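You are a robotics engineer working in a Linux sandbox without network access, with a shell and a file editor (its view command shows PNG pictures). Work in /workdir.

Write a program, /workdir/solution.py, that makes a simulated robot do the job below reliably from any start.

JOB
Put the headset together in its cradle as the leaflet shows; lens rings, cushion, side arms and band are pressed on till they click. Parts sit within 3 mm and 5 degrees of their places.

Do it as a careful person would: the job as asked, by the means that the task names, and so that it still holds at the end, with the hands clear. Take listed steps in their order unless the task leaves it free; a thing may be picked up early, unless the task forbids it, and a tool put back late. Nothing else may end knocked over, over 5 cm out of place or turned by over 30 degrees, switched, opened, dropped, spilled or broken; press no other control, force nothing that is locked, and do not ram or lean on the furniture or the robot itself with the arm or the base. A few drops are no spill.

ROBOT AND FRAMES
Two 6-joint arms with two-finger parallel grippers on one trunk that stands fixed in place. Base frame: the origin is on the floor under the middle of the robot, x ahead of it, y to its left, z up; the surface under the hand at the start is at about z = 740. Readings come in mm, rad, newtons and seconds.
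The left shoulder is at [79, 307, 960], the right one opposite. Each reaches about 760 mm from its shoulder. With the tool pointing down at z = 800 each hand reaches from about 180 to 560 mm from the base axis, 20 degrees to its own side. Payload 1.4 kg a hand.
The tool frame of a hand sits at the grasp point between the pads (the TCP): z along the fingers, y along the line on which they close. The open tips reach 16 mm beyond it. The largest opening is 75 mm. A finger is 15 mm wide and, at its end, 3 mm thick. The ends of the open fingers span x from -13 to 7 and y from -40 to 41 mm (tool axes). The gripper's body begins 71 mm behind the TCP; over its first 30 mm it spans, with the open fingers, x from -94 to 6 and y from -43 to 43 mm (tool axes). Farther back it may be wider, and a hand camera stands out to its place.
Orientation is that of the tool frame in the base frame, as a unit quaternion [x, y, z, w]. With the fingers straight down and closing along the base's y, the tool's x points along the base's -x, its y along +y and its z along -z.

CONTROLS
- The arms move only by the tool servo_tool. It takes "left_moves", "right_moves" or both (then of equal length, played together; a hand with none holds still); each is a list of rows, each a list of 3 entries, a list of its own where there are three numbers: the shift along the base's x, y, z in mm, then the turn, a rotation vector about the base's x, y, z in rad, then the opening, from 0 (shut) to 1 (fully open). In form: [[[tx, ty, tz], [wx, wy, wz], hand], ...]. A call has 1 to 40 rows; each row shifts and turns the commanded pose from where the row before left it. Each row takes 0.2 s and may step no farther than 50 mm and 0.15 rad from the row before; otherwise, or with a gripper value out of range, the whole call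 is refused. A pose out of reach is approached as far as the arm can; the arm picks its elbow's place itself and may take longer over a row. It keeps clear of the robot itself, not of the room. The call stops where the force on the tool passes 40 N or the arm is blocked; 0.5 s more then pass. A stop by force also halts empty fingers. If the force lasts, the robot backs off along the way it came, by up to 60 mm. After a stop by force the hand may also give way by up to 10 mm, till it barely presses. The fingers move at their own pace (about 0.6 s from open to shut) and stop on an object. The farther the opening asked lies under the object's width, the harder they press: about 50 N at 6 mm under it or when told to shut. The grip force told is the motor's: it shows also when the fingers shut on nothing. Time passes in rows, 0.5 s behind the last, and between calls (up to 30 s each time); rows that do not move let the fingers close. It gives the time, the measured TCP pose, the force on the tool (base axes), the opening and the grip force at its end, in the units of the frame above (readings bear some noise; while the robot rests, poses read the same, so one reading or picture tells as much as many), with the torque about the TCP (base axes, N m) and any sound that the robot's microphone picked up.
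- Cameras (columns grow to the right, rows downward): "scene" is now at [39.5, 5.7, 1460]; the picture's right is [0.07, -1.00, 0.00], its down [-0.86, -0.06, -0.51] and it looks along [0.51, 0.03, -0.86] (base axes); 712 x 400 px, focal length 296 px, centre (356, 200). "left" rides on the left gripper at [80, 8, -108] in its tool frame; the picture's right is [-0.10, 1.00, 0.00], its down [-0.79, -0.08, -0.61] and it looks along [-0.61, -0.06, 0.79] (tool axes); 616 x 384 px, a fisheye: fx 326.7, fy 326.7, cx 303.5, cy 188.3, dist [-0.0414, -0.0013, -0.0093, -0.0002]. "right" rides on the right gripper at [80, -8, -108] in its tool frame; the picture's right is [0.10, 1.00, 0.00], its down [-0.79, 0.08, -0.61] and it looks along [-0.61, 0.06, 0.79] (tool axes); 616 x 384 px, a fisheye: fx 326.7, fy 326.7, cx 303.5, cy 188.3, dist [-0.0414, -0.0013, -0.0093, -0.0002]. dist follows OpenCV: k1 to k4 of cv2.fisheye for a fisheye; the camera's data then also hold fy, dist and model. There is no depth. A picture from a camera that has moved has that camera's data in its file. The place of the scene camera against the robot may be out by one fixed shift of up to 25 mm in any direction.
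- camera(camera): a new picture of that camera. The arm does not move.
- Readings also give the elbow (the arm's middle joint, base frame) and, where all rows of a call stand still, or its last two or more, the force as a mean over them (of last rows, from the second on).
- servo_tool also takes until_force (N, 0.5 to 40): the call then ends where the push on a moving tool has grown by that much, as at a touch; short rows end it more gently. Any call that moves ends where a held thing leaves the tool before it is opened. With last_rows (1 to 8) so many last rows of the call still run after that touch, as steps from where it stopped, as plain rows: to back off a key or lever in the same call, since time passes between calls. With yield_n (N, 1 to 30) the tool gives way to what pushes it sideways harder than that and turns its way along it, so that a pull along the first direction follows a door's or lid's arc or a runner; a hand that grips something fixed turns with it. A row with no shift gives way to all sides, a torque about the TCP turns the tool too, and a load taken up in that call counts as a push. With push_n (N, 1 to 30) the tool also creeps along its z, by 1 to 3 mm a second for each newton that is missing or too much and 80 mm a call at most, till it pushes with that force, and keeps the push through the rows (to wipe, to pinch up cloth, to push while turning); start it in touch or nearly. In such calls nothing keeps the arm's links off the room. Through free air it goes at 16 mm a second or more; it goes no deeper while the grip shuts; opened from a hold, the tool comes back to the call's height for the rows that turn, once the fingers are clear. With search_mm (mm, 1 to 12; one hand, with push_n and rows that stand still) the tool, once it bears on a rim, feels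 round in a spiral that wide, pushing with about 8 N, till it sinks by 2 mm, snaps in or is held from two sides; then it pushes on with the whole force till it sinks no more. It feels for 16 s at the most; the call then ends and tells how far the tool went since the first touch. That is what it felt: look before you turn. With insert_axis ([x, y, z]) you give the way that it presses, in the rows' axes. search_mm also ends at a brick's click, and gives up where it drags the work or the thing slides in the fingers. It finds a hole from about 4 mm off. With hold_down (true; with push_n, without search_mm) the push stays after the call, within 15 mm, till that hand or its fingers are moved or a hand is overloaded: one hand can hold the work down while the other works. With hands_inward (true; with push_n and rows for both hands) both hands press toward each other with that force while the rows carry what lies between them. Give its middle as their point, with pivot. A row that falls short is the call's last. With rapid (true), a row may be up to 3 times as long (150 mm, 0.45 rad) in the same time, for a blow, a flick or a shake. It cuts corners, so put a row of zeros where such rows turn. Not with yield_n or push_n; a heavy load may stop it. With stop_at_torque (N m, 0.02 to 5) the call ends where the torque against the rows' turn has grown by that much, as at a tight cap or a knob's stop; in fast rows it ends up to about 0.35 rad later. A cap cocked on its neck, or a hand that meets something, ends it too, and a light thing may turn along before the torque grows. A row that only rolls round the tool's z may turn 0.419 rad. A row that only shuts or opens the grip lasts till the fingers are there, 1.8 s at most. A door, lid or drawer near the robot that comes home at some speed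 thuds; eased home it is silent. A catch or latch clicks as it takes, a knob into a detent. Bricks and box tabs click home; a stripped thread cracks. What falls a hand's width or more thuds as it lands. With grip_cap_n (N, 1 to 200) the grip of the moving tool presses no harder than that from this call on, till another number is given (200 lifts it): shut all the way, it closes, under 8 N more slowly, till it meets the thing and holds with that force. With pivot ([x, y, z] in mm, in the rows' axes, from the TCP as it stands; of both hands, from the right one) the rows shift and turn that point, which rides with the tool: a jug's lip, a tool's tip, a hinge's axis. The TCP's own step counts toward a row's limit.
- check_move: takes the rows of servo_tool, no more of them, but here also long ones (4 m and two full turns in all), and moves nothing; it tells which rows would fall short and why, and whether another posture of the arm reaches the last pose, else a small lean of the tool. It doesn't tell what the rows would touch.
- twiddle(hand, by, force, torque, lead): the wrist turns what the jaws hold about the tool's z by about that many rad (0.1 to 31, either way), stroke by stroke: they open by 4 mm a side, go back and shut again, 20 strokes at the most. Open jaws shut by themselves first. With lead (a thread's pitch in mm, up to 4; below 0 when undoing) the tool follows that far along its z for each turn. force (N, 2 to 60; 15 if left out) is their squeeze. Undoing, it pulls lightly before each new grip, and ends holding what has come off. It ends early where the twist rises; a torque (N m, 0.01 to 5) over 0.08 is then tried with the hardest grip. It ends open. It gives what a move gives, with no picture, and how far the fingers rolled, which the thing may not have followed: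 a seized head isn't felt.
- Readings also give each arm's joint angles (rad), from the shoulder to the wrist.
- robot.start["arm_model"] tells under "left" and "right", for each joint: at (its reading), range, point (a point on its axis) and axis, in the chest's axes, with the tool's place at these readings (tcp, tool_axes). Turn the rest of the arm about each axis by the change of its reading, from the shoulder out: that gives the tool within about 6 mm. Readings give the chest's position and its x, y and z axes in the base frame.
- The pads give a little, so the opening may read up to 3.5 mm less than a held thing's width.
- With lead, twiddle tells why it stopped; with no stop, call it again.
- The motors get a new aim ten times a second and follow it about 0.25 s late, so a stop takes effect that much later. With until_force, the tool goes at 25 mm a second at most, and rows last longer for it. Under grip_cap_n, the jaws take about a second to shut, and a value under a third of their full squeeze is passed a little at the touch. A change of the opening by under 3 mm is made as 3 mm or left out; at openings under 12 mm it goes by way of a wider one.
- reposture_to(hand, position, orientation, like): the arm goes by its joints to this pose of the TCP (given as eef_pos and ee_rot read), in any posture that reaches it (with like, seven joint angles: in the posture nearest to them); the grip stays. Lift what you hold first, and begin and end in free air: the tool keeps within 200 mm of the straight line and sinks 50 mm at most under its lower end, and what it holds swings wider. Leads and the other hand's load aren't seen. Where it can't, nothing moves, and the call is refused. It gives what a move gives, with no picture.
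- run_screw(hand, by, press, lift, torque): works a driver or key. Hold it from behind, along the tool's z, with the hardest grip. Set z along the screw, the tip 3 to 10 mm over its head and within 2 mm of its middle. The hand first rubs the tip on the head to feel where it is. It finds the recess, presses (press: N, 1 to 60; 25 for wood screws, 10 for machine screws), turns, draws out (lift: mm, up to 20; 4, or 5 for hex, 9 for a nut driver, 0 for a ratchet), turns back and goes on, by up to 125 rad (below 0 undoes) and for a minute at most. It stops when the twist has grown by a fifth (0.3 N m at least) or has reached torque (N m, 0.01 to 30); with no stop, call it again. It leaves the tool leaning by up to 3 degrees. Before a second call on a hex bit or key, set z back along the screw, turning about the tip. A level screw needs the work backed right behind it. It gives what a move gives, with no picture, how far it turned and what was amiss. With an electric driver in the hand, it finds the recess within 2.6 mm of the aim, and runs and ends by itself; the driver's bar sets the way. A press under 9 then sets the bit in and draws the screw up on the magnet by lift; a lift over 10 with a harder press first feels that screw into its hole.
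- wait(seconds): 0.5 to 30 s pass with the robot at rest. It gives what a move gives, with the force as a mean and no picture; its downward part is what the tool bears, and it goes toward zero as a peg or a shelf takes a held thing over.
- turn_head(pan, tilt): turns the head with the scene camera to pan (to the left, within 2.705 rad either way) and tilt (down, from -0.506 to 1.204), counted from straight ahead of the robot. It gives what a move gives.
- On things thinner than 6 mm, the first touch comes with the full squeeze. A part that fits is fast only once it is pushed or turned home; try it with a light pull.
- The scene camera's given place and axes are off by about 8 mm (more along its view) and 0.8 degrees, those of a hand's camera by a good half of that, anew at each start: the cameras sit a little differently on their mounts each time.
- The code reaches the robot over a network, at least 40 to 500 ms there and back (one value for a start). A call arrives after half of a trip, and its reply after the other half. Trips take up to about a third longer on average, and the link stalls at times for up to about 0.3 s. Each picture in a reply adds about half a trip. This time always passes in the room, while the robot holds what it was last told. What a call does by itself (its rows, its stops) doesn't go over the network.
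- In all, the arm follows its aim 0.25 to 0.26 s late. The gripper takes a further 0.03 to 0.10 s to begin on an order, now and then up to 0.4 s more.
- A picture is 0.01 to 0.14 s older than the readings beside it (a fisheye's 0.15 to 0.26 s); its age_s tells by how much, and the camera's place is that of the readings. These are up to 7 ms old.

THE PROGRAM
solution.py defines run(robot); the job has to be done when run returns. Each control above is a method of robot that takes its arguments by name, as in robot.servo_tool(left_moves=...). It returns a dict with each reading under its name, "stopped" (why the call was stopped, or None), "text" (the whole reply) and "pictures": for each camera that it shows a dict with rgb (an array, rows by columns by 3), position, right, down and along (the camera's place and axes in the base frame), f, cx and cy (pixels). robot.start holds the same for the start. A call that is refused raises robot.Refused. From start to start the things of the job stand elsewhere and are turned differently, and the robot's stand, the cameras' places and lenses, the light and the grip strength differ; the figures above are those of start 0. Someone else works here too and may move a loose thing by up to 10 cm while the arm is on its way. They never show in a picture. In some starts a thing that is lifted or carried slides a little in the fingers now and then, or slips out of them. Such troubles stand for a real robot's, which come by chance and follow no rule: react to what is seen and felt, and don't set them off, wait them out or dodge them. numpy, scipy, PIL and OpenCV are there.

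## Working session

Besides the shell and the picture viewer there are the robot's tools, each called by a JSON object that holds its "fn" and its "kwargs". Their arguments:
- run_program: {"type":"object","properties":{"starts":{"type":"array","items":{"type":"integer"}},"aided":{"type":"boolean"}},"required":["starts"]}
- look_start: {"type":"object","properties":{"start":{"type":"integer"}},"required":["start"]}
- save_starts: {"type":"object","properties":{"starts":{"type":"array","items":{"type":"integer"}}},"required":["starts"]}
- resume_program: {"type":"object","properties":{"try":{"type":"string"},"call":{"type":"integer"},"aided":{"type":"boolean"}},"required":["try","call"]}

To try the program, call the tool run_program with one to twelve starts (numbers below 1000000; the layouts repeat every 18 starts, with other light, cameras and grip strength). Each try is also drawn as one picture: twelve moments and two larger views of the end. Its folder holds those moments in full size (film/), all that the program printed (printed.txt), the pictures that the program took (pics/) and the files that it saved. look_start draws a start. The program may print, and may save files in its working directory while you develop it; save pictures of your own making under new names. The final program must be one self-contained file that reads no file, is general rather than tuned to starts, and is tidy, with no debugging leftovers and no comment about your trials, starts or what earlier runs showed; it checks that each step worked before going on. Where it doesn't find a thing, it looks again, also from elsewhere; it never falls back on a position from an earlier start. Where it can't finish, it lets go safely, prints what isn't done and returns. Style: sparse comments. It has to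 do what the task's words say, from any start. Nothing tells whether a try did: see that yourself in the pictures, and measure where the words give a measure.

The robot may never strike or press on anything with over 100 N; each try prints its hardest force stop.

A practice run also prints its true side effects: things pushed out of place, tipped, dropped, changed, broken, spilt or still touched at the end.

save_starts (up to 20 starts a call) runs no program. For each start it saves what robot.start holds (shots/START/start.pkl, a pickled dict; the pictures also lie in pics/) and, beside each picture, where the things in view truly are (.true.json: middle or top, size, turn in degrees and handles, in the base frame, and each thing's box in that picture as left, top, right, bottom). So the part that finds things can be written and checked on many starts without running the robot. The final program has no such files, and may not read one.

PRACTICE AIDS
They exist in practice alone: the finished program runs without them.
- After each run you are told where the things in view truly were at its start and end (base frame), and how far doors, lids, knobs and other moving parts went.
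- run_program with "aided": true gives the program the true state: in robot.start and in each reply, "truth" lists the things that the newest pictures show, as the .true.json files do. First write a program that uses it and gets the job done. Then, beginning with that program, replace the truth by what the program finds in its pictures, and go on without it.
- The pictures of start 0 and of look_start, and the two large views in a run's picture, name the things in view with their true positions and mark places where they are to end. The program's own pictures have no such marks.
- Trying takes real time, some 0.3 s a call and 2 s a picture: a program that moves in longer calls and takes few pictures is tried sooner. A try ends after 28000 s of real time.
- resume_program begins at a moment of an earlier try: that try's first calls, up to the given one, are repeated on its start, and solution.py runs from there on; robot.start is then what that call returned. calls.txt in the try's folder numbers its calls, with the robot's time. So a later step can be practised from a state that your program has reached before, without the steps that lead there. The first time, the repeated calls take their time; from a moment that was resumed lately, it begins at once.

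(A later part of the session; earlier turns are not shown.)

View /workdir/pics/s.png

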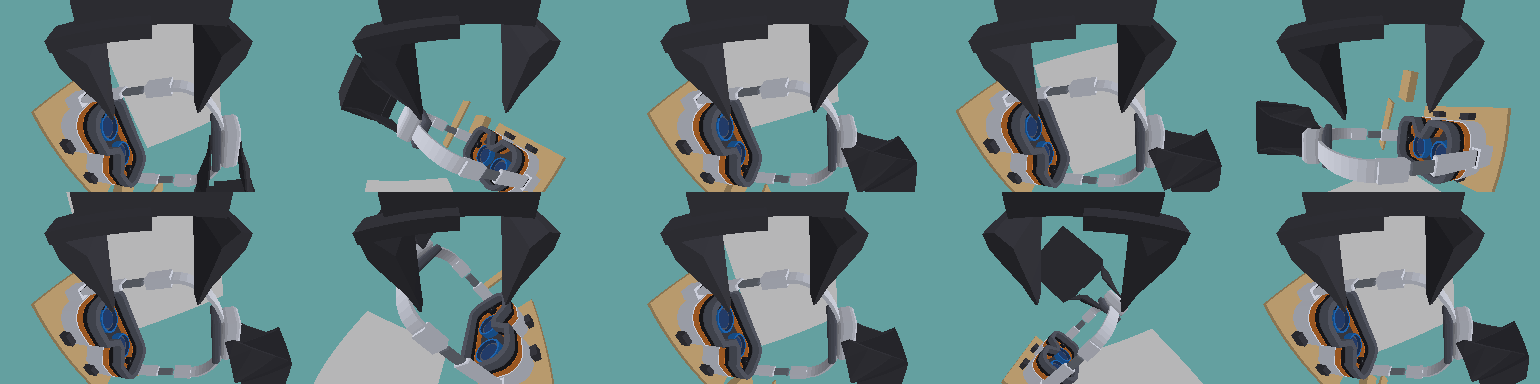

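```bash
cd /workdir && ls && wc -l src/*.py dev/*.py && cat solution.py && cat build.py && cat dev/runner.py
```

```text
build.py
dev
nt
nv
pics
runs
shots
solution.py
src
start0
   127 src/a_base.py
   225 src/b_shapes.py
   336 src/c_vision.py
   281 src/d_arm.py
   111 src/e_plan.py
   638 src/f_job.py
    16 dev/an1.py
     8 dev/an2.py
    18 dev/an3.py
    91 dev/ba.py
    31 dev/ba0.py
    25 dev/ba2.py
    14 dev/calls.py
    15 dev/crop.py
    32 dev/exp1.py
    42 dev/exp2.py
    25 dev/exp3.py
    22 dev/exp4.py
    17 dev/exp5.py
    43 dev/fake.py
    65 dev/fing.py
    24 dev/fing2.py
    25 dev/fing3.py
    13 dev/jt.py
    24 dev/kerr.py
    45 dev/kin.py
    16 dev/lag.py
    53 dev/mdl.py
     9 dev/ov.py
    16 dev/plot.py
    13 dev/raw.py
    14 dev/rect.py
     9 dev/restudy.py
    66 dev/runner.py
    14 dev/sheet.py
  1713 dev/sol.py
    25 dev/stiff.py
     7 dev/t1.py
    13 dev/t5.py
    10 dev/t6.py
    27 dev/tlook.py
    46 dev/tones.py
    16 dev/tplan.py
    18 dev/treach.py
    13 dev/tscan.py
    14 dev/tsurvey.py
    20 dev/tv.py
   132 dev/vis.py
    65 dev/xlib.py
  4642 total
import sys; sys.path.insert(0,'/workdir/dev')
import runner
def run(robot): runner.main(robot)
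import sys
parts=['a_base','b_shapes','c_vision','d_arm','e_plan','f_job']
def source():
    out=''
    for p in parts:
        s=open(f'/workdir/src/{p}.py').read()
        out+='\n'+s.split('#CUT\n')[1] if '#CUT' in s else s
    return out
if __name__=='__main__': open('/workdir/dev/sol.py','w').write(source())
import os,sys,pickle,time,traceback,io,shutil
os.environ.setdefault('OMP_NUM_THREADS','1')
import numpy as np,cv2
import sol
from sol import *
np.set_printoptions(precision=1,suppress=True,linewidth=220,legacy='1.25')
class Rec:
    def __init__(s,robot,n0=0): s.robot=robot; s.start=robot.start; s.Refused=robot.Refused; s.log=[]; s.n=n0; s.truth=None; s.f=open('calls.pkl','wb'); pickle.dump(robot.start,s.f)
    def __getattr__(s,name):
        def call(**kw):
            s.n+=1
            r=getattr(s.robot,name)(**kw); pickle.dump((name,kw,{k:v for k,v in r.items() if k!='pictures'}),s.f); s.f.flush()
            if r.get('truth'): s.truth=r['truth']
            return r
        return call
KINDS={k:v for k,v in vars(sol).items() if isinstance(v,Kind)}
_init=Picture.__init__
def _pinit(s,data,eye): _init(s,data,eye); s.data=data
Picture.__init__=_pinit
Picture.__getstate__=lambda s:(s.data,s.eye)
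Picture.__setstate__=lambda s,st:_pinit(s,*st)
class P(pickle.Pickler):
    def persistent_id(s,o):
        if isinstance(o,Rec): return 'robot'
        if isinstance(o,(Kind,Mesh)):
            for k,v in KINDS.items():
                if o is v: return k
                if o is v.mesh: return k+'.mesh'
def load(path,robot=None):
    class U(pickle.Unpickler):
        def persistent_load(s,i): return robot if i=='robot' else KINDS[i[:-5]].mesh if i.endswith('.mesh') else KINDS[i]
    return U(open(path,'rb')).load()
STATE=dict(rec=None,log=None,t0=time.time(),quiet=True,n=0)
def now(): return STATE['rec'].n if STATE['rec'] else STATE['n']
def note(*a):
    line=f"[{now()}] "+' '.join(f'{x:.2f}' if isinstance(x,float) else str(x) for x in a)
    print(line,file=STATE['log'],flush=True)
def overlay(p,outlines,s=2):
    im=cv2.resize((255*(np.clip(p.image,0,255)/255.)**0.8).astype(np.uint8),None,fx=s,fy=s,interpolation=cv2.INTER_CUBIC)
    for o in outlines:
        if o.picture is p and len(o.points):
            uv=p.project(apply(o.body.pose,o.points)); off,w=o.measure(uv,2)
            for u,ok in zip(uv,(np.abs(off)<1)&(w>0.25)): cv2.circle(im,tuple(((u+.5)*s-.5).round().astype(int)),1,(0,255,0) if ok else (255,0,0),-1)
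    return im if p.k is None else im[::-1,::-1]
def seen(self,pictures,outlines):
    os.makedirs('ov',exist_ok=True)
    for i,p in enumerate(pictures): cv2.imwrite(f"ov/{now():03d}_{i}.jpg",np.ascontiguousarray(overlay(p,outlines)[...,::-1]),[1,85])
def checkpoint(self,tag):
    os.makedirs('ck',exist_ok=True); P(open(f"ck/{now():03d}.pkl",'wb')).dump(self); note('== checkpoint',tag,f"{time.time()-STATE['t0']:.0f}s real, {time.process_time():.0f}s cpu")
def dumped(name):
    inner=getattr(Bench,name)
    def outer(self,*a,**k):
        if STATE['rec']:
            os.makedirs('st',exist_ok=True); P(open(f"st/{now():03d}.pkl",'wb')).dump((self,name,a,k))
        return inner(self,*a,**k)
    setattr(Bench,name,outer)
dumped('study')
sol.note=note; Bench.seen=seen; Job.checkpoint=checkpoint
def main(robot,resume=None,then=None):
    rec=STATE['rec']=Rec(robot,int(resume[-7:-4]) if resume else 0); STATE['log']=open('notes.txt','w'); shutil.copy(sol.__file__,'sol_used.py')
    try:
        if resume: then(load(resume,rec))
        else: sol.run(rec)
    except Exception:
        note(traceback.format_exc()); print(traceback.format_exc()[-400:])
    note('end',f"{time.time()-STATE['t0']:.0f}s real, {time.process_time():.0f}s cpu")
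```

```bash
cd /workdir && cat src/a_base.py src/b_shapes.py
```

```text
"""Puts the headset together in its cradle: lens rings, spacer, cushion, side arms, band."""
from collections import namedtuple
from itertools import chain, product

import cv2
import numpy as np
from scipy.linalg import block_diag
from scipy.spatial.transform import Rotation

TABLE = 740.0
UP = np.array([0, 0, 1.])
DEG = np.pi / 180


class Trouble(Exception):
    pass


class Dropped(Trouble):
    pass


def note(*args):
    pass


# ---------------------------------------------------------------- poses

def unit(v):
    return v / np.maximum(np.linalg.norm(v, axis=-1, keepdims=True), 1e-12)


def norm(v):
    return np.linalg.norm(v, axis=-1)


def shift(x, y=None, z=None):
    p = np.asarray(x, float) if y is None else np.stack(np.broadcast_arrays(x, y, z), -1)
    T = np.zeros(p.shape[:-1] + (4, 4)) + np.eye(4)
    T[..., :3, 3] = p
    return T


def turn(axis, angle):
    i, j = {'x': (1, 2), 'y': (2, 0), 'z': (0, 1)}[axis]
    T = np.zeros(np.shape(angle) + (4, 4)) + np.eye(4)
    T[..., i, i] = T[..., j, j] = np.cos(angle)
    T[..., j, i] = np.sin(angle)
    T[..., i, j] = -np.sin(angle)
    return T


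def pose(position, rotation):
    T = shift(position)
    T[..., :3, :3] = rotation.as_matrix()
    return T


def inv(T):
    return np.linalg.inv(T)


def apply(T, points):
    return points @ np.swapaxes(T[..., :3, :3], -1, -2) + (T[:3, 3] if T.ndim == 2 else T[..., None, :3, 3])


def gap(A, B):
    """The shift and the turn, in base axes, that take pose A to pose B."""
    R = B[..., :3, :3] @ np.swapaxes(A[..., :3, :3], -1, -2)
    return np.concatenate([B[..., :3, 3] - A[..., :3, 3], Rotation.from_matrix(R).as_rotvec()], -1)


def nudge(T, e):
    out = shift(T[..., :3, 3] + e[..., :3])
    out[..., :3, :3] = Rotation.from_rotvec(e[..., 3:]).as_matrix() @ T[..., :3, :3]
    return out


def turned(covariance, T):
    R = block_diag(T[:3, :3], T[:3, :3])
    return R @ covariance @ R.T


def spread(mm, degrees, T=np.eye(4)):
    """Covariance of a pose, from its deviations along and about the axes of T."""
    return turned(np.diag(np.r_[np.broadcast_to(mm, 3), np.broadcast_to(degrees, 3) * DEG] ** 2), T)


# ---------------------------------------------------------------- kinematics

UPPER, FORE, KINK, JUT, DROP = 264.0, 252.2, 0.2402, 20.0, 73.8
TOOL = turn('y', np.pi) @ shift(44.4, 0, 166.5)
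LOW = np.array([-1.7, -1.536, KINK, -1.536, -1.536, -2.059])
HIGH = np.array([1.7, 2.059, 3.05, 1.536, 1.536, 2.059])


def links(q):
    """Frames of the six joints and the tool, from the shoulder; q is signed alike for both arms."""
    frames = [turn('z', q[..., 0])]
    for reach, axis, angle in [(shift(JUT, 0, 0), 'y', q[..., 1]), (shift(0, 0, UPPER), 'y', q[..., 2] - KINK),
                               (shift(0, 0, FORE), 'y', q[..., 3] + KINK - np.pi),
                               (shift(0, 0, -DROP), 'x', q[..., 4]), (np.eye(4), 'z', q[..., 5])]:
        frames.append(frames[-1] @ reach @ turn(axis, angle))
    return frames + [frames[-1] @ TOOL]


def joints(T):
    """Inverse of links; out of reach, the elbow angle comes out under its limit."""
    W = T @ inv(TOOL)
    az = np.arctan2(W[..., 1, 3], W[..., 0, 3])
    W = turn('z', -az) @ W
    pitch = np.arctan2(W[..., 0, 2], W[..., 2, 2])
    x, z = W[..., 0, 3] + DROP * np.sin(pitch) - JUT, W[..., 2, 3] + DROP * np.cos(pitch)
    c = (x * x + z * z - UPPER ** 2 - FORE ** 2) / (2 * UPPER * FORE)
    bend = np.arccos(np.clip(c, -1, 1))
    lift = np.arctan2(x, z) - np.arctan2(FORE * np.sin(bend), UPPER + FORE * np.cos(bend))
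    return np.stack([az, lift, bend + KINK - np.maximum(c - 1, 0), np.pi + pitch - lift - bend - KINK,
                     -np.arcsin(np.clip(W[..., 1, 2], -1, 1)), np.arctan2(W[..., 1, 0], W[..., 1, 1])], -1)


def jacobian(q):
    frames = links(q)
    columns = []
    for F, k in zip(frames, (2, 1, 1, 1, 0, 2)):
        axis = F[..., :3, k]
        columns.append(np.concatenate([np.cross(axis, frames[-1][..., :3, 3] - F[..., :3, 3]), axis], -1))
    return np.stack(columns, -1)
from a_base import *
#CUT

# ---------------------------------------------------------------- shapes

# Each paint: its typical colour and the broad tone it belongs to.
TONES = ['table', 'white', 'dark', 'wood', 'orange', 'blue', 'other']
PAINTS = dict(table=((100, 160, 160), 'table'), white=((205, 208, 220), 'white'), face=((55, 55, 62), 'dark'),
              barrel=((80, 84, 98), 'dark'), lens=((35, 60, 105), 'other'), wood=((185, 155, 110), 'wood'),
              black=((28, 28, 33), 'dark'), orange=((205, 115, 45), 'orange'), blue=((30, 100, 175), 'blue'),
              foam=((85, 88, 100), 'dark'), grey=((110, 115, 125), 'other'), steel=((90, 95, 100), 'other'),
              paper=((210, 210, 212), 'white'))
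PAINT_RGB = np.array([rgb for rgb, _ in PAINTS.values()], float)
PAINT_TONE = np.array([TONES.index(tone) for _, tone in PAINTS.values()])


def loft(loops, paint, tube=False):
    """A solid through counter-clockwise loops. Several paints go to the bands in turn, then to the two caps."""
    V = np.array(loops, float)
    m, n = V.shape[:2]
    V = V.reshape(-1, 3)
    bands = m if tube else m - 1
    paints = paint.split() if ' ' in paint else [paint] * (bands + 2)
    faces = []
    for i in range(bands):
        for j in range(n):
            a, b, c, d = i * n + j, i * n + (j + 1) % n, (i + 1) % m * n + (j + 1) % n, (i + 1) % m * n + j
            faces += [(a, b, c, paints[i]), (a, c, d, paints[i])]
    if not tube:
        V = np.vstack([V, V[:n].mean(0), V[-n:].mean(0)])
        for j in range(n):
            faces += [(m * n, (j + 1) % n, j, paints[-2]),
                      (m * n + 1, (m - 1) * n + j, (m - 1) * n + (j + 1) % n, paints[-1])]
    return V, np.array([f[:3] for f in faces]), np.array([list(PAINTS).index(f[3]) for f in faces])


def level(loop, z, middle=(0, 0)):
    return np.c_[loop + middle, np.full(len(loop), z)]


def oblong(a, b, r=0., n=3):
    corners = np.array([(1, -1), (1, 1), (-1, 1), (-1, -1)])
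    if not r:
        return corners * [a, b]
    t = (np.arange(-1, 3)[:, None] + np.linspace(0, 1, n)) * np.pi / 2
    return (corners[:, None] * [a - r, b - r] + r * np.stack([np.cos(t), np.sin(t)], -1)).reshape(-1, 2)


def grow(loop, d):
    e = unit(np.roll(loop, -1, 0) - loop)
    n = np.c_[e[:, 1], -e[:, 0]]
    m = np.roll(n, 1, 0)
    return loop + d * (n + m) / (1 + (n * m).sum(1))[:, None]


def brick(a, b, z0, z1, paint, middle=(0, 0)):
    return loft([level(oblong(a, b), z, middle) for z in (z0, z1)], paint)


def lathe(profile, paint, middle=(0, 0), tube=False, n=32):
    t = np.arange(n) * 2 * np.pi / n
    return loft([level(r * np.c_[np.cos(t), np.sin(t)], z, middle) for r, z in profile], paint, tube)


def pillow(a, b, z0, z1, r, paint):
    t = np.radians([-90, -60, -30, 0, 0, 30, 60, 90])
    heights = np.repeat([z0 + r, z1 - r], 4) + r * np.sin(t)
    return loft([level(oblong(a - r + c, b - r + c, c + 0.01, 4), z) for c, z in zip(r * np.cos(t), heights)], paint)


def goggle(a, b, r, mouth, apex, depth):
    return np.vstack([oblong(a, b, r, 7), [(-mouth, -b), (-apex, -depth), (apex, -depth), (mouth, -b)]])


RIM = goggle(81, 45, 27.9, 23, 4.75, 22.1)
FACE, LENS, PIN, SOCKET, PLUG, TONGUE = 54.0, (32.0, 10.0), 66.0, 94.1, 24.6, 94.8


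def rim(profile, paint):
    return loft([level(grow(RIM, d), z) for d, z in profile], paint, True)


def eyelets(h, paint):
    return [lathe([(8, 0), (8, h), (2.9, h), (2.9, 0)], f'{paint} {paint} black {paint}', (x, 0), True, 16)
            for x in (-PIN, PIN)]


def visor_solids():
    face = goggle(80, 43.9, 26.9, 23.5, 5.5, 20.9)
    solids = [loft([level(grow(face, 2.53), 16.5), level(grow(face, 2.53), FACE), level(face, FACE + 0.05)],
                   'white white white face')]
    for s in (-1, 1):
        outer, hole, at = oblong(8, 14.05), oblong(4, 10), (s * SOCKET, 0)
        solids += [lathe([(19.5, FACE), (19.5, 61.6), (17.9, 63.2), (16, 63.2)], 'face barrel barrel face lens',
                         (s * LENS[0], LENS[1])),
                   lathe([(2.4, FACE), (2.4, 72), (1, 75)], 'steel', (s * PIN, 0), n=8),
                   loft([level(outer, 22.1, at), level(outer, 54.3, at), level(hole, 54.3, at), level(hole, 25, at)],
                        'white white steel white steel'),
                   brick(3, 11, 22.1, 51, 'white', (s * 84, 0))]
    return solids


def side_arm_solids():
    body, tongue = oblong(4.4, 12.07, 2.7), oblong(2.36, 7.07)
    end = grow(body, -1.2)
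    return [brick(3.5, 9, 0, PLUG, 'black'),
            loft([level(end, PLUG), level(body, PLUG + 1.5), level(body, TONGUE - 1.5), level(end, TONGUE)], 'white'),
            loft([level(tongue, TONGUE), level(tongue, 121), level(grow(tongue, -0.7), 123)], 'grey')]


def band_solids():
    t = np.linspace(0, np.pi, 25)
    arch = np.c_[94.4 * np.sign(np.cos(t)) * np.abs(np.cos(t)) ** 1.036, 32.4 + 56.3 * np.abs(np.sin(t)) ** 1.036]
    arch = np.vstack([[94.4, 27], arch, [-94.4, 27]])
    along = unit(np.gradient(arch, axis=0))
    strap = [[(x + a * dz, b, z - a * dx) for a, b in oblong(2.1, 11.2)] for (x, z), (dx, dz) in zip(arch, along)]
    return [loft(strap, 'white'), pillow(36.3, 21.3, 82.65, 108.5, 7.1, 'white'),
            pillow(39.6, 23.45, 69.3, 81.9, 4.35, 'foam')] + \
        [brick(6.6, 11.06, 0, 30, 'white', (x, 0)) for x in (-94.4, 94.4)]


def moved(solid, T):
    V, F, paints = solid
    return apply(T, V), F if np.linalg.det(T) > 0 else F[:, ::-1], paints


# Sections of a finger: z, back edge, inner face, outer face.
FINGER = np.array([(-62.5, -87, 14.4, 24.1), (-49.2, -64.6, 3.8, 23.5), (-11.3, -27.8, 0.65, 7.6), (15.3, -5.6, 0, 2.8)])
MIRROR = np.diag([1., -1, 1, 1])


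def hand_solids(width, sign):
    finger = loft([[(6.6, inner, z), (6.6, outer, z), (back, inner + 2.5, z), (back, inner, z)]
                   for z, back, inner, outer in FINGER], 'face')
    finger = moved(finger, shift(0, width / 2, 0))
    return [finger, moved(finger, MIRROR), brick(9, 30, -72, -63, 'face', (-1.4, sign * (width / 2 - 5))),
            brick(45, 45, -150, -66, 'face', (-48, 0))]


class Mesh:
    """Triangles, with points spaced along all edges that can show in a picture."""

    def __init__(self, solids, step=2.5):
        offsets = np.cumsum([0] + [len(V) for V, _, _ in solids])
        self.V = np.vstack([V for V, _, _ in solids])
        self.F = np.vstack([F + k for (_, F, _), k in zip(solids, offsets)])
        self.paint = np.concatenate([paints for _, _, paints in solids])
        self.first = np.cumsum([0] + [len(F) for _, F, _ in solids])
        corners = self.V[self.F]
        self.N = unit(np.cross(corners[:, 1] - corners[:, 0], corners[:, 2] - corners[:, 0]))
        side = {(a, b): i for i, f in enumerate(self.F.tolist()) for a, b in zip(f, f[1:] + f[:1])}
        a, b, i, j = np.array([(a, b, i, side[b, a]) for (a, b), i in side.items() if a < b]).T
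        bend, seam = (self.N[i] * self.N[j]).sum(1), self.paint[i] != self.paint[j]
        count = np.maximum(1, np.rint(norm(self.V[a] - self.V[b]) / step)).astype(int) * ((bend < 0.9995) | seam)
        t = np.concatenate([(np.arange(n) + 0.5) / n for n in count if n])[:, None]
        a, b, self.left, self.right, self.sharp = (np.repeat(x, count) for x in (a, b, i, j, (bend < 0.5) | seam))
        self.P, self.D = self.V[a] * (1 - t) + self.V[b] * t, unit(self.V[b] - self.V[a])
        self.middle = (self.V.min(0) + self.V.max(0)) / 2


def box(a, b, z0, z1, r=0., middle=(0, 0), T=np.eye(4)):
    return T @ shift(*middle, (z0 + z1) / 2), (a, b, (z1 - z0) / 2, r)


class Kind:
    """A sort of thing: its look, the boxes that hold it, its chief tone and in how many turns it looks the same."""

    def __init__(self, name, solids, boxes, tone, turns, step=2.5):
        self.name, self.solids, self.boxes, self.tone, self.turns = name, solids, boxes, tone, turns
        self.mesh = Mesh(solids, step)
        self.alike = turn('z', np.arange(turns) * 2 * np.pi / turns)


LEAN = shift(0, -96.5, 0) @ turn('x', -0.49)
VISOR = Kind('visor', visor_solids(),
             [box(83, 47, 0, FACE, 29), box(102, 14, 0, FACE)] + [box(2.5, 2.5, FACE, 75, 2.5, (x, 0)) for x in (-PIN, PIN)],
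             'white', 1)
CRADLE = Kind('cradle', [brick(114.9, 69.8, 0.3, 11.7, 'wood')] +
              [brick(10.4, 5.7, 11.7, 31, 'face', (x, y)) for x in (-40, 40) for y in (-53.7, 53.7)],
              [box(115, 70, 0, 12), box(51, 60, 0, 31)], 'wood', 1)
FULL_CRADLE = Kind('cradle', CRADLE.solids + VISOR.solids, [], 'wood', 1)
RING = Kind('lens ring', [lathe([(23.4, 0), (23.4, 14.2), (20, 14.2), (20, 0)], 'blue blue lens blue', tube=True, n=40)],
            [box(23.5, 23.5, 0, 15, 23.5)], 'blue', 24)
SPACER = Kind('spacer', [rim([(0, 0), (0, 11.8), (-7.1, 11.8), (-7.1, 0)], 'orange')] + eyelets(11.2, 'orange'),
              [box(81, 45, 0, 12, 28)], 'orange', 1)
CUSHION = Kind('cushion', [rim([(0.1, 0), (0.1, 7.7), (-7.3, 7.7), (-7.3, 0)], 'black'),
                           rim([(0.1, 7.7), (0.6, 10), (0.6, 23.7), (-3.95, 27.8), (-4.15, 27.8), (-8.7, 23.7),
                                (-8.7, 10), (-7.3, 7.7)], 'foam')] + eyelets(7.3, 'black'),
               [box(82, 46, 0, 28, 28)], 'dark', 1)
SIDE_ARM = Kind('side arm', side_arm_solids(), [box(4.5, 12, 0, 123)], 'white', 2)
BAND = Kind('band', band_solids(),
            [box(40, 24, 69, 109), box(68, 11, 68, 88)] + [box(17, 11, 0, 73, 0, (x, 0)) for x in (-84, 84)], 'white', 2)
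BLOCK = Kind('slotted block', [brick(45, 30, 0, 24, 'wood')], [box(45, 30, 0, 24)], 'wood', 2)
SLOTS = [shift(x, 0, 6) for x in (-22.5, 22.5)]
FULL_BLOCK = Kind('slotted block', BLOCK.solids + [moved(s, T) for T in SLOTS for s in SIDE_ARM.solids], [], 'wood', 2)
REST = Kind('band rest', [brick(108, 30, 0, 8, 'wood')], [box(108, 30, 0, 22)], 'wood', 2, 5)
LEAFLET = Kind('leaflet', [moved(brick(210, 1, 0, 300, 'paper'), LEAN)],
               [box(215, 20, -10, 305, 0, (0, 15), LEAN), box(215, 80, 0, 20, 0, (0, 15))], 'white', 1, 8)


class Body:
    """Something with a pose, which may ride on another body."""

    def __init__(self, kind, local, parent=None):
        self.kind, self.mesh, self.local, self.parent = kind, kind and kind.mesh, local, parent

    @property
    def pose(self):
        return self.local if self.parent is None else self.parent.pose @ self.local

    @pose.setter
    def pose(self, T):
        self.local = T if self.parent is None else inv(self.parent.pose) @ T

    @property
    def middle(self):
        return apply(self.pose, self.mesh.middle)

    def ride(self, parent):
        T = self.pose
        self.parent = parent
        self.pose = T

    def chain(self):
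        return [self] + (self.parent.chain() if self.parent else [])
```

```bash
cd /workdir && cat src/c_vision.py
```

```text
from b_shapes import *
#CUT

# ---------------------------------------------------------------- vision

# Mean and deviation of each tone in log red/green, log blue/green and log brightness against the table.
TONE_MEAN = np.array([(-0.44, 0, -0.1), (-0.06, -0.01, 0.15), (-0.09, 0.06, -0.95), (0.11, -0.29, -0.05),
                      (0.42, -0.58, -0.05), (-0.72, 0.37, -0.15)], np.float32)
TONE_SD = np.array([(0.08, 0.04, 0.25), (0.06, 0.04, 0.22), (0.06, 0.045, 0.4), (0.055, 0.05, 0.3),
                    (0.13, 0.17, 0.35), (0.2, 0.1, 0.35)], np.float32)


class Picture:
    def __init__(self, data, eye):
        self.eye, self.f, self.k = eye, data['f'], data.get('dist')
        self.c = np.array([data['cx'], data['cy']])
        self.size = np.array(data['rgb'].shape[1::-1])
        self.image = cv2.GaussianBlur(data['rgb'].astype(np.float32), (0, 0), 0.7)
        self.tone_maps = None

    def radius(self, t):
        k, s = self.k, t * t
        return t * (1 + s * (k[0] + s * (k[1] + s * (k[2] + s * k[3]))))

    def project(self, points):
        P = apply(inv(self.eye.pose), points)
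        if self.k is None:
            return self.c + self.f * P[..., :2] / np.maximum(P[..., 2:], 1e-3)
        r = np.maximum(norm(P[..., :2]), 1e-9)[..., None]
        return self.c + self.f * self.radius(np.minimum(np.arctan2(r, P[..., 2:]), 1.35)) * P[..., :2] / r

    def slopes(self, points):
        """Where points show, and how that changes as they move along x, y and z."""
        uv = self.project(points)
        return uv, np.stack([self.project(points + 0.1 * e) - uv for e in np.eye(3)], -1) * 10

    def rays(self, uv):
        m = (uv - self.c) / self.f
        r = np.maximum(norm(m), 1e-9)[..., None]
        angles = np.linspace(0, 1.35, 400)
        t = np.arctan(r) if self.k is None else np.interp(r, self.radius(angles), angles)
        return np.concatenate([np.sin(t) * m / r, np.cos(t)], -1) @ self.eye.pose[:3, :3].T

    def inside(self, uv, border=4):
        return (uv > border).all(-1) & (uv < self.size - 1 - border).all(-1)

    def pixel(self, uv):
        uv = np.clip(np.rint(uv).astype(int), 0, self.size - 1)
        return uv[..., 1], uv[..., 0]

    def features(self):
        log = np.log(self.image + 12)
        x = np.stack([log[..., 0] - log[..., 1], log[..., 2] - log[..., 1], log.max(-1)], -1)
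        teal = (x[..., 0] < -0.2) & (np.abs(x[..., 1]) < 0.15)
        x[..., 1:] -= np.median(x[teal], 0)[1:] if teal.mean() > 0.03 else (0, 5.1)
        return x

    def tones(self):
        """For each tone, how well each pixel agrees with it; nil at the picture's border."""
        if self.tone_maps is None:
            z = (self.features()[None] - TONE_MEAN[:, None, None]) / TONE_SD[:, None, None]
            self.tone_maps = 1 / (1 + ((z * z).sum(-1) / 8) ** 3)
            self.tone_maps[:, [0, -1]] = self.tone_maps[:, :, [0, -1]] = 0
        return self.tone_maps


def cast(origin, rays, bodies):
    """For each ray: the distance to the first body that it meets, that body's index, and the face."""
    depth, owner, face = np.full(len(rays), np.inf), np.full(len(rays), -1), np.zeros(len(rays), int)
    rays = rays.astype(np.float32)
    for k, body in enumerate(bodies):
        mesh = body.mesh
        corners = (apply(body.pose, mesh.V) - origin)[mesh.F]
        planes = np.cross(np.roll(corners, -1, 1), np.roll(corners, -2, 1))
        det = (corners[:, 0] * planes[:, 0]).sum(1)
        planes, towards = planes.astype(np.float32), unit(corners)
        for a, b in zip(mesh.first, mesh.first[1:]):
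            axis = unit(towards[a:b].sum((0, 1)))
            cone = (towards[a:b] @ axis).min()
            near = np.flatnonzero(rays @ axis >= (cone - 1e-5 if cone > 0 else -1))
            if len(near):
                front = a + np.flatnonzero(det[a:b] < 0)
                u, v, w = (rays[near] @ planes[front, i].T for i in range(3))
                r, c = np.nonzero((u <= 0) & (v <= 0) & (w <= 0))
                d = det[front[c]] / np.minimum(u[r, c] + v[r, c] + w[r, c], -1e-9)
                order = np.argsort(-d)
                order = order[d[order] < depth[near[r[order]]]]
                hit = near[r[order]]
                depth[hit], owner[hit], face[hit] = d[order], k, front[c[order]]
    return depth, owner, face


class Outline:
    """Points on the edges of a body that a picture should show, each with the change of colour across it."""

    def __init__(self, picture, body, scene):
        self.picture, self.body = picture, body
        mesh, T, origin = body.mesh, body.pose, picture.eye.pose[:3, 3]
        sight = apply(inv(T), origin) - mesh.P
        left, right = ((mesh.N[side] * sight).sum(1) > 0 for side in (mesh.left, mesh.right))
        index = np.flatnonzero((left != right) | (left & mesh.sharp))
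        P = apply(T, mesh.P[index])
        uv = picture.project(P)
        along, distance = picture.project(P + mesh.D[index] @ T[:3, :3].T) - uv, norm(P - origin)
        keep = picture.inside(uv) & (norm(along) * distance > 0.3 * picture.f)
        keep &= (P - origin) @ picture.eye.pose[:3, 2] > np.maximum(20, 0.6 * distance * (picture.k is not None))
        index, uv, distance, along = index[keep], uv[keep], distance[keep], unit(along[keep])
        across = np.c_[-along[:, 1], along[:, 0]]
        rays = picture.rays(uv + np.array([-0.3, 0.3, -1.6, 1.6])[:, None, None] * across)
        depth, owner, face = (x.reshape(4, -1) for x in cast(origin, rays.reshape(-1, 3), scene))
        colour = np.zeros(depth.shape + (3,)) + PAINT_RGB[0]
        for k in np.unique(owner[owner >= 0]):
            other, faces = scene[k], face[owner == k]
            light = 0.75 + 0.25 * other.mesh.N[faces] @ other.pose[2, :3]
            colour[owner == k] = PAINT_RGB[other.mesh.paint[faces]] * light[:, None]
        step = colour[1] - colour[0]
        seen = (depth[:2].max(0) > distance - 0.6) & (depth[:2].min(0) > distance * (1 - 4 / picture.f) - 1.5)
        own = owner[:2] == scene.index(body)
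        seen &= own.any(0) & (norm(step) > 14)
        seen &= norm(colour[3] - colour[2] - step) < 0.5 * norm(step)
        self.points, self.across, self.step = mesh.P[index[seen]], across[seen], step[seen]
        self.open = (owner[:2] < 0).any(0)[seen]
        self.outward = (own[0] * 1. - own[1])[seen]
        self.density = np.minimum(1, picture.f / distance[seen])
        self.contrast = np.minimum(1, norm(self.step) / 70)

    def only(self, keep):
        for name in ('points', 'across', 'step', 'open', 'outward', 'density', 'contrast'):
            setattr(self, name, getattr(self, name)[keep])
        return self

    def measure(self, uv, reach):
        """How far across each point the picture's edge lies, and how clear it is."""
        t = np.arange(-reach - 1, reach + 1.01, 0.5)
        along = np.c_[self.across[:, 1], -self.across[:, 0]]
        lines = [(uv[:, None] + t[:, None] * self.across[:, None] + k * along[:, None]).astype(np.float32)
                 for k in (-1, 0, 1)]
        profile = sum(cv2.remap(self.picture.image, line, None, cv2.INTER_CUBIC, borderMode=cv2.BORDER_REPLICATE)
                      for line in lines) / 3
        change, t = profile[:, 2:] - profile[:, :-2], t[1:-1]
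        g = np.einsum('ntc,nc->nt', change, unit(self.step))
        g = np.where(self.open[:, None], np.maximum(g, 0.5 * norm(change)), g)
        peak = (g[:, 1:-1] >= g[:, :-2]) & (g[:, 1:-1] > g[:, 2:])
        merit = peak * np.minimum(g[:, 1:-1], 0.3 * norm(self.step)[:, None]) * np.exp(-(t[1:-1] / reach) ** 2)
        j = merit.argmax(1) + 1
        a, b, c = (g[np.arange(len(j)), j + k] for k in (-1, 0, 1))
        offset = t[j] + 0.25 * (a - c) / np.minimum(a - 2 * b + c, -1e-6)
        return np.clip(offset, -reach, reach), np.clip((b - 2) / 10, 0, 1) * (merit.max(1) > 0)

    def tally(self):
        if not len(self.points):
            return 0, 0
        offset, weight = self.measure(self.picture.project(apply(self.body.pose, self.points)), 2)
        return self.contrast @ ((np.abs(offset) < 1) * np.minimum(1, 2 * weight)), self.contrast.sum()

    def levers(self, bodies):
        """Where the points show, and how they move across their edges with the pose of each of these bodies."""
        P = apply(self.body.pose, self.points)
        uv, slopes = self.picture.slopes(P)
        a = np.einsum('ni,nij->nj', self.across, slopes)
        seen, seeing = self.body.chain(), self.picture.eye.chain()
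        return uv, np.hstack([((b in seen) - (b in seeing)) * np.c_[a, np.cross(P - b.pose[:3, 3], a)] for b in bodies])


def support(outlines):
    """The share of the edge points that the pictures bear out, and their number; faint edges count less."""
    found, count = np.sum([(0, 0)] + [o.tally() for o in outlines], 0)
    return found / max(count, 1), count


def jiggle(outlines, body, covariance, start):
    """Tries poses of one body all over its range of doubt, and keeps the one whose edges match best."""
    outlines = [o for o in outlines if len(o.points)]
    rng, root, best = np.random.default_rng(0), np.linalg.cholesky(covariance), np.zeros(6)
    for blur, scale in ((4, 1.3), (2.5, 0.5), (1.5, 0.2)):
        tries = np.vstack([best, best + scale * rng.normal(size=(900, 6))])
        body.pose = start
        moves = nudge(start, tries @ root.T) @ inv(start)
        merit = -0.002 * (tries ** 2).sum(1)
        for o in outlines:
            k = slice(None, None, len(o.points) // 150 + 1)
            P = apply(o.body.pose, o.points[k])
            pixel = o.picture.pixel(o.picture.project(apply(moves if body in o.body.chain() else inv(moves), P)))
            image = cv2.GaussianBlur(o.picture.image, (0, 0), blur)
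            change = sum(np.gradient(image, axis=1 - i)[pixel] * o.across[k, i, None] for i in (0, 1))
            match = (change * o.step[k]).sum(-1) / norm(o.step[k]) ** 2 * 2.5 * blur
            merit += np.clip(match, -0.5, 0.7).mean(1) * len(o.points) / sum(len(x.points) for x in outlines)
        best = tries[merit.argmax()]
    body.pose = nudge(start, root @ best)


class Fit:
    """Moves the bodies in doubt (body: covariance) till the outlines lie on the edges in the pictures."""

    def __init__(self, doubt, start=None):
        self.bodies = sorted(doubt, key=lambda b: len(b.chain()))
        self.prior = [Body(None, start[b] if start else b.local, b.parent) for b in self.bodies]
        self.belief = block_diag(*[inv(doubt[b]) for b in self.bodies])
        self.evidence, self.outlines = 0 * self.belief, []

    def refine(self, outlines, reaches):
        for reach in reaches:
            self.evidence, pull = 0 * self.belief, np.zeros(len(self.belief))
            for o in outlines:
                if len(o.points):
                    uv, J = o.levers(self.bodies)
                    offset, weight = o.measure(uv, reach)
                    weight = weight * o.density / (1 + (offset / (0.3 * reach)) ** 2) / (0.4 * reach) ** 2
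                    # Blur and shade may swell or shrink a whole outline, which says nothing about its pose.
                    swell = weight * o.outward
                    weighted = J.T * weight - np.outer(J.T @ swell, swell) / (swell @ o.outward + 8)
                    self.evidence += weighted @ J
                    pull += weighted @ offset
            off = np.concatenate([gap(p.pose, b.pose) for p, b in zip(self.prior, self.bodies)])
            step = np.linalg.solve(self.evidence + self.belief, pull - self.belief @ off)
            for b, e in zip(self.bodies, step.reshape(-1, 6)):
                b.pose = nudge(b.pose, e)

    def foresee(self, outlines):
        """The evidence that these outlines would give."""
        levers = [o.levers(self.bodies)[1] * (o.contrast * o.density ** 0.5)[:, None] for o in outlines if len(o.points)]
        return sum((J.T @ J / (1 + len(J) / 100) for J in levers), 0 * self.belief)

    def support(self, bodies, pictures=None):
        return support([o for o in self.outlines if o.body in bodies and (pictures is None or o.picture in pictures)])

    def block(self, matrix, body):
        i = 6 * self.bodies.index(body)
        return matrix[i:i + 6, i:i + 6]

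    def doubt(self, body):
        return self.block(inv(self.evidence / 4 + self.belief), body)

    def blur(self, body, points, against):
        """How far (mm) these points of a body may be from where they seem, measured from another body."""
        worst, covariance = 0, inv(self.evidence / 4 + self.belief)
        for P in apply(body.pose, points):
            J = np.hstack([((b in body.chain()) - (b in against.chain())) *
                           np.c_[np.eye(3), np.cross(P - b.pose[:3, 3], np.eye(3))] for b in self.bodies])
            worst = max(worst, np.trace(J @ covariance @ J.T))
        return np.sqrt(worst)

    def lesson(self, body):
        """What the pictures alone say about one body: their weight, and their pull away from its present pose."""
        belief = self.block(self.belief, body)
        weight = inv(self.block(inv(self.evidence + self.belief), body)) - belief
        return weight, belief @ gap(self.prior[self.bodies.index(body)].pose, body.pose)


def align(pictures, targets, scene, doubt, hunts=()):
    """Fits the targets' outlines. A hunt names a body to seek within a wider doubt if some things fit some pictures badly."""
    start = {b: b.local for b in doubt}

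    def attempt(doubt):
        fit = Fit(doubt, start)
        fit.refine([Outline(p, b, scene) for p in pictures for b in targets], (7, 5, 4))
        fit.outlines = [Outline(p, b, scene) for p in pictures for b in targets]
        for least in (0.3, 0.5):
            fit.refine([o for o in fit.outlines if len(o.points) > 9 and support([o])[0] > least], (3 - (least > 0.4), 2))
        merit = sum((share - 0.4) * np.sqrt(count) for share, count in (support([o]) for o in fit.outlines))
        return merit, fit, doubt, {b: b.local for b in doubt}

    best = attempt(doubt)
    for body, wide, views, things in hunts:
        shares = [best[1].support(things, [p]) for p in views]
        if any(share < 0.72 and count > 9 for share, count in shares):
            body.local = start[body]
            jiggle([Outline(p, b, scene) for p in views for b in things], body, wide, body.pose)
            other = attempt({**best[2], body: wide})
            note('     hunt', body.kind and body.kind.name, np.round(shares, 2).tolist(), best[0], other[0])
            best = other if other[0] > best[0] + 0.3 else best
            for b, T in best[3].items():
                b.local = T
    return best[1]


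def pattern(body, origin, number):
    """Points on a body and round it, as seen from a place, with their tones and weights."""
    ahead = unit(body.middle - origin)
    side = unit(np.cross(ahead, [1, 0.1, 0]))
    axes = np.array([side, np.cross(ahead, side), ahead])
    V = (apply(body.pose, body.mesh.V) - origin) @ axes.T
    flat = V[:, :2] / V[:, 2:]
    pitch = np.sqrt(np.ptp(flat, axis=0).prod() / number)
    grid = np.meshgrid(*[np.arange(x.min() - 1.5 * pitch, x.max() + 2 * pitch, pitch) for x in flat.T], [1.])
    rays = unit(np.stack(grid, -1).reshape(-1, 3) @ axes)
    depth, owner, face = cast(origin, rays, [body])
    hit = owner == 0
    total, count = (cv2.blur(np.where(hit, x, 0.).reshape(grid[0].shape), (3, 3)).ravel() for x in (depth, 1))
    tone = np.where(hit, PAINT_TONE[body.mesh.paint[face]], 0)
    use = (count > 0.01) & (tone != TONES.index('other'))
    tone = tone[use]
    weight = (tone > 0) / np.sqrt(np.bincount(tone)[tone])
    weight = 0.65 * weight / weight.sum() + 0.35 * (tone == 0) / (tone == 0).sum()
    return origin + rays[use] * np.where(hit[use], depth[use], total[use] / count[use])[:, None], tone, weight


def scan(picture, kind, lie, spots):
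    """Matches the tones of a thing lying near any of these spots on the table; gives (merit, pose), best first."""
    maps = picture.tones().copy()
    own = TONES.index(kind.tone)
    maps[0] = (1 + maps[0] - maps[own]) / 2

    def match(P, tone, weight, shifts):
        uv, slopes = picture.slopes(P)
        v, u = picture.pixel(uv[..., None, :] + shifts @ np.swapaxes(slopes, -1, -2))
        return weight @ maps[tone[:, None], v, u]

    def square(half, step):
        return np.stack(np.meshgrid(*[np.arange(-half, half + 1, step)] * 2, [0.]), -1).reshape(-1, 3)

    yaws = np.arange(-135, -44, 10) if kind is LEAFLET else np.arange(0, 360 / (kind.turns if lie[2, 2] > 0.9 else 1), 15)
    turns = turn('z', yaws * DEG)
    P, tone, weight = pattern(Body(kind, lie), 3000 * UP, 100)
    rough, wide, near = [], square(28, 8), square(10, 2.5)
    for spot in spots:
        place = shift(*spot, TABLE)
        points, chief = apply(place @ turns, P), tone == own
        if match(points[::3, chief], tone[chief], np.ones(chief.sum()) / chief.sum(), wide[::3]).max() > 0.2:
            merit = match(points, tone, weight, wide)
            rough += [(m.max(), shift(wide[m.argmax()]) @ place @ T @ lie) for m, T in zip(merit, turns)]
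    fine = []
    for _, T in distinct(rough, 20, 0.4)[:12]:
        for a in (-7, 0, 7) if len(turns) > 1 else (0,):
            body = Body(kind, nudge(T, np.r_[0, 0, 0, 0, 0, a * DEG]))
            merit = match(*pattern(body, picture.eye.pose[:3, 3], 500), near)
            fine.append((merit.max(), shift(near[merit.argmax()]) @ body.pose))
    return distinct(fine, 20, 0.4)


def distinct(found, mm, angle):
    kept = []
    for merit, T in sorted(found, key=lambda x: -x[0])[:200]:
        if all(norm(T[:3, 3] - K[:3, 3]) > mm or norm(gap(T, K)[3:]) > angle for _, K in kept):
            kept.append((merit, T))
    return kept
```

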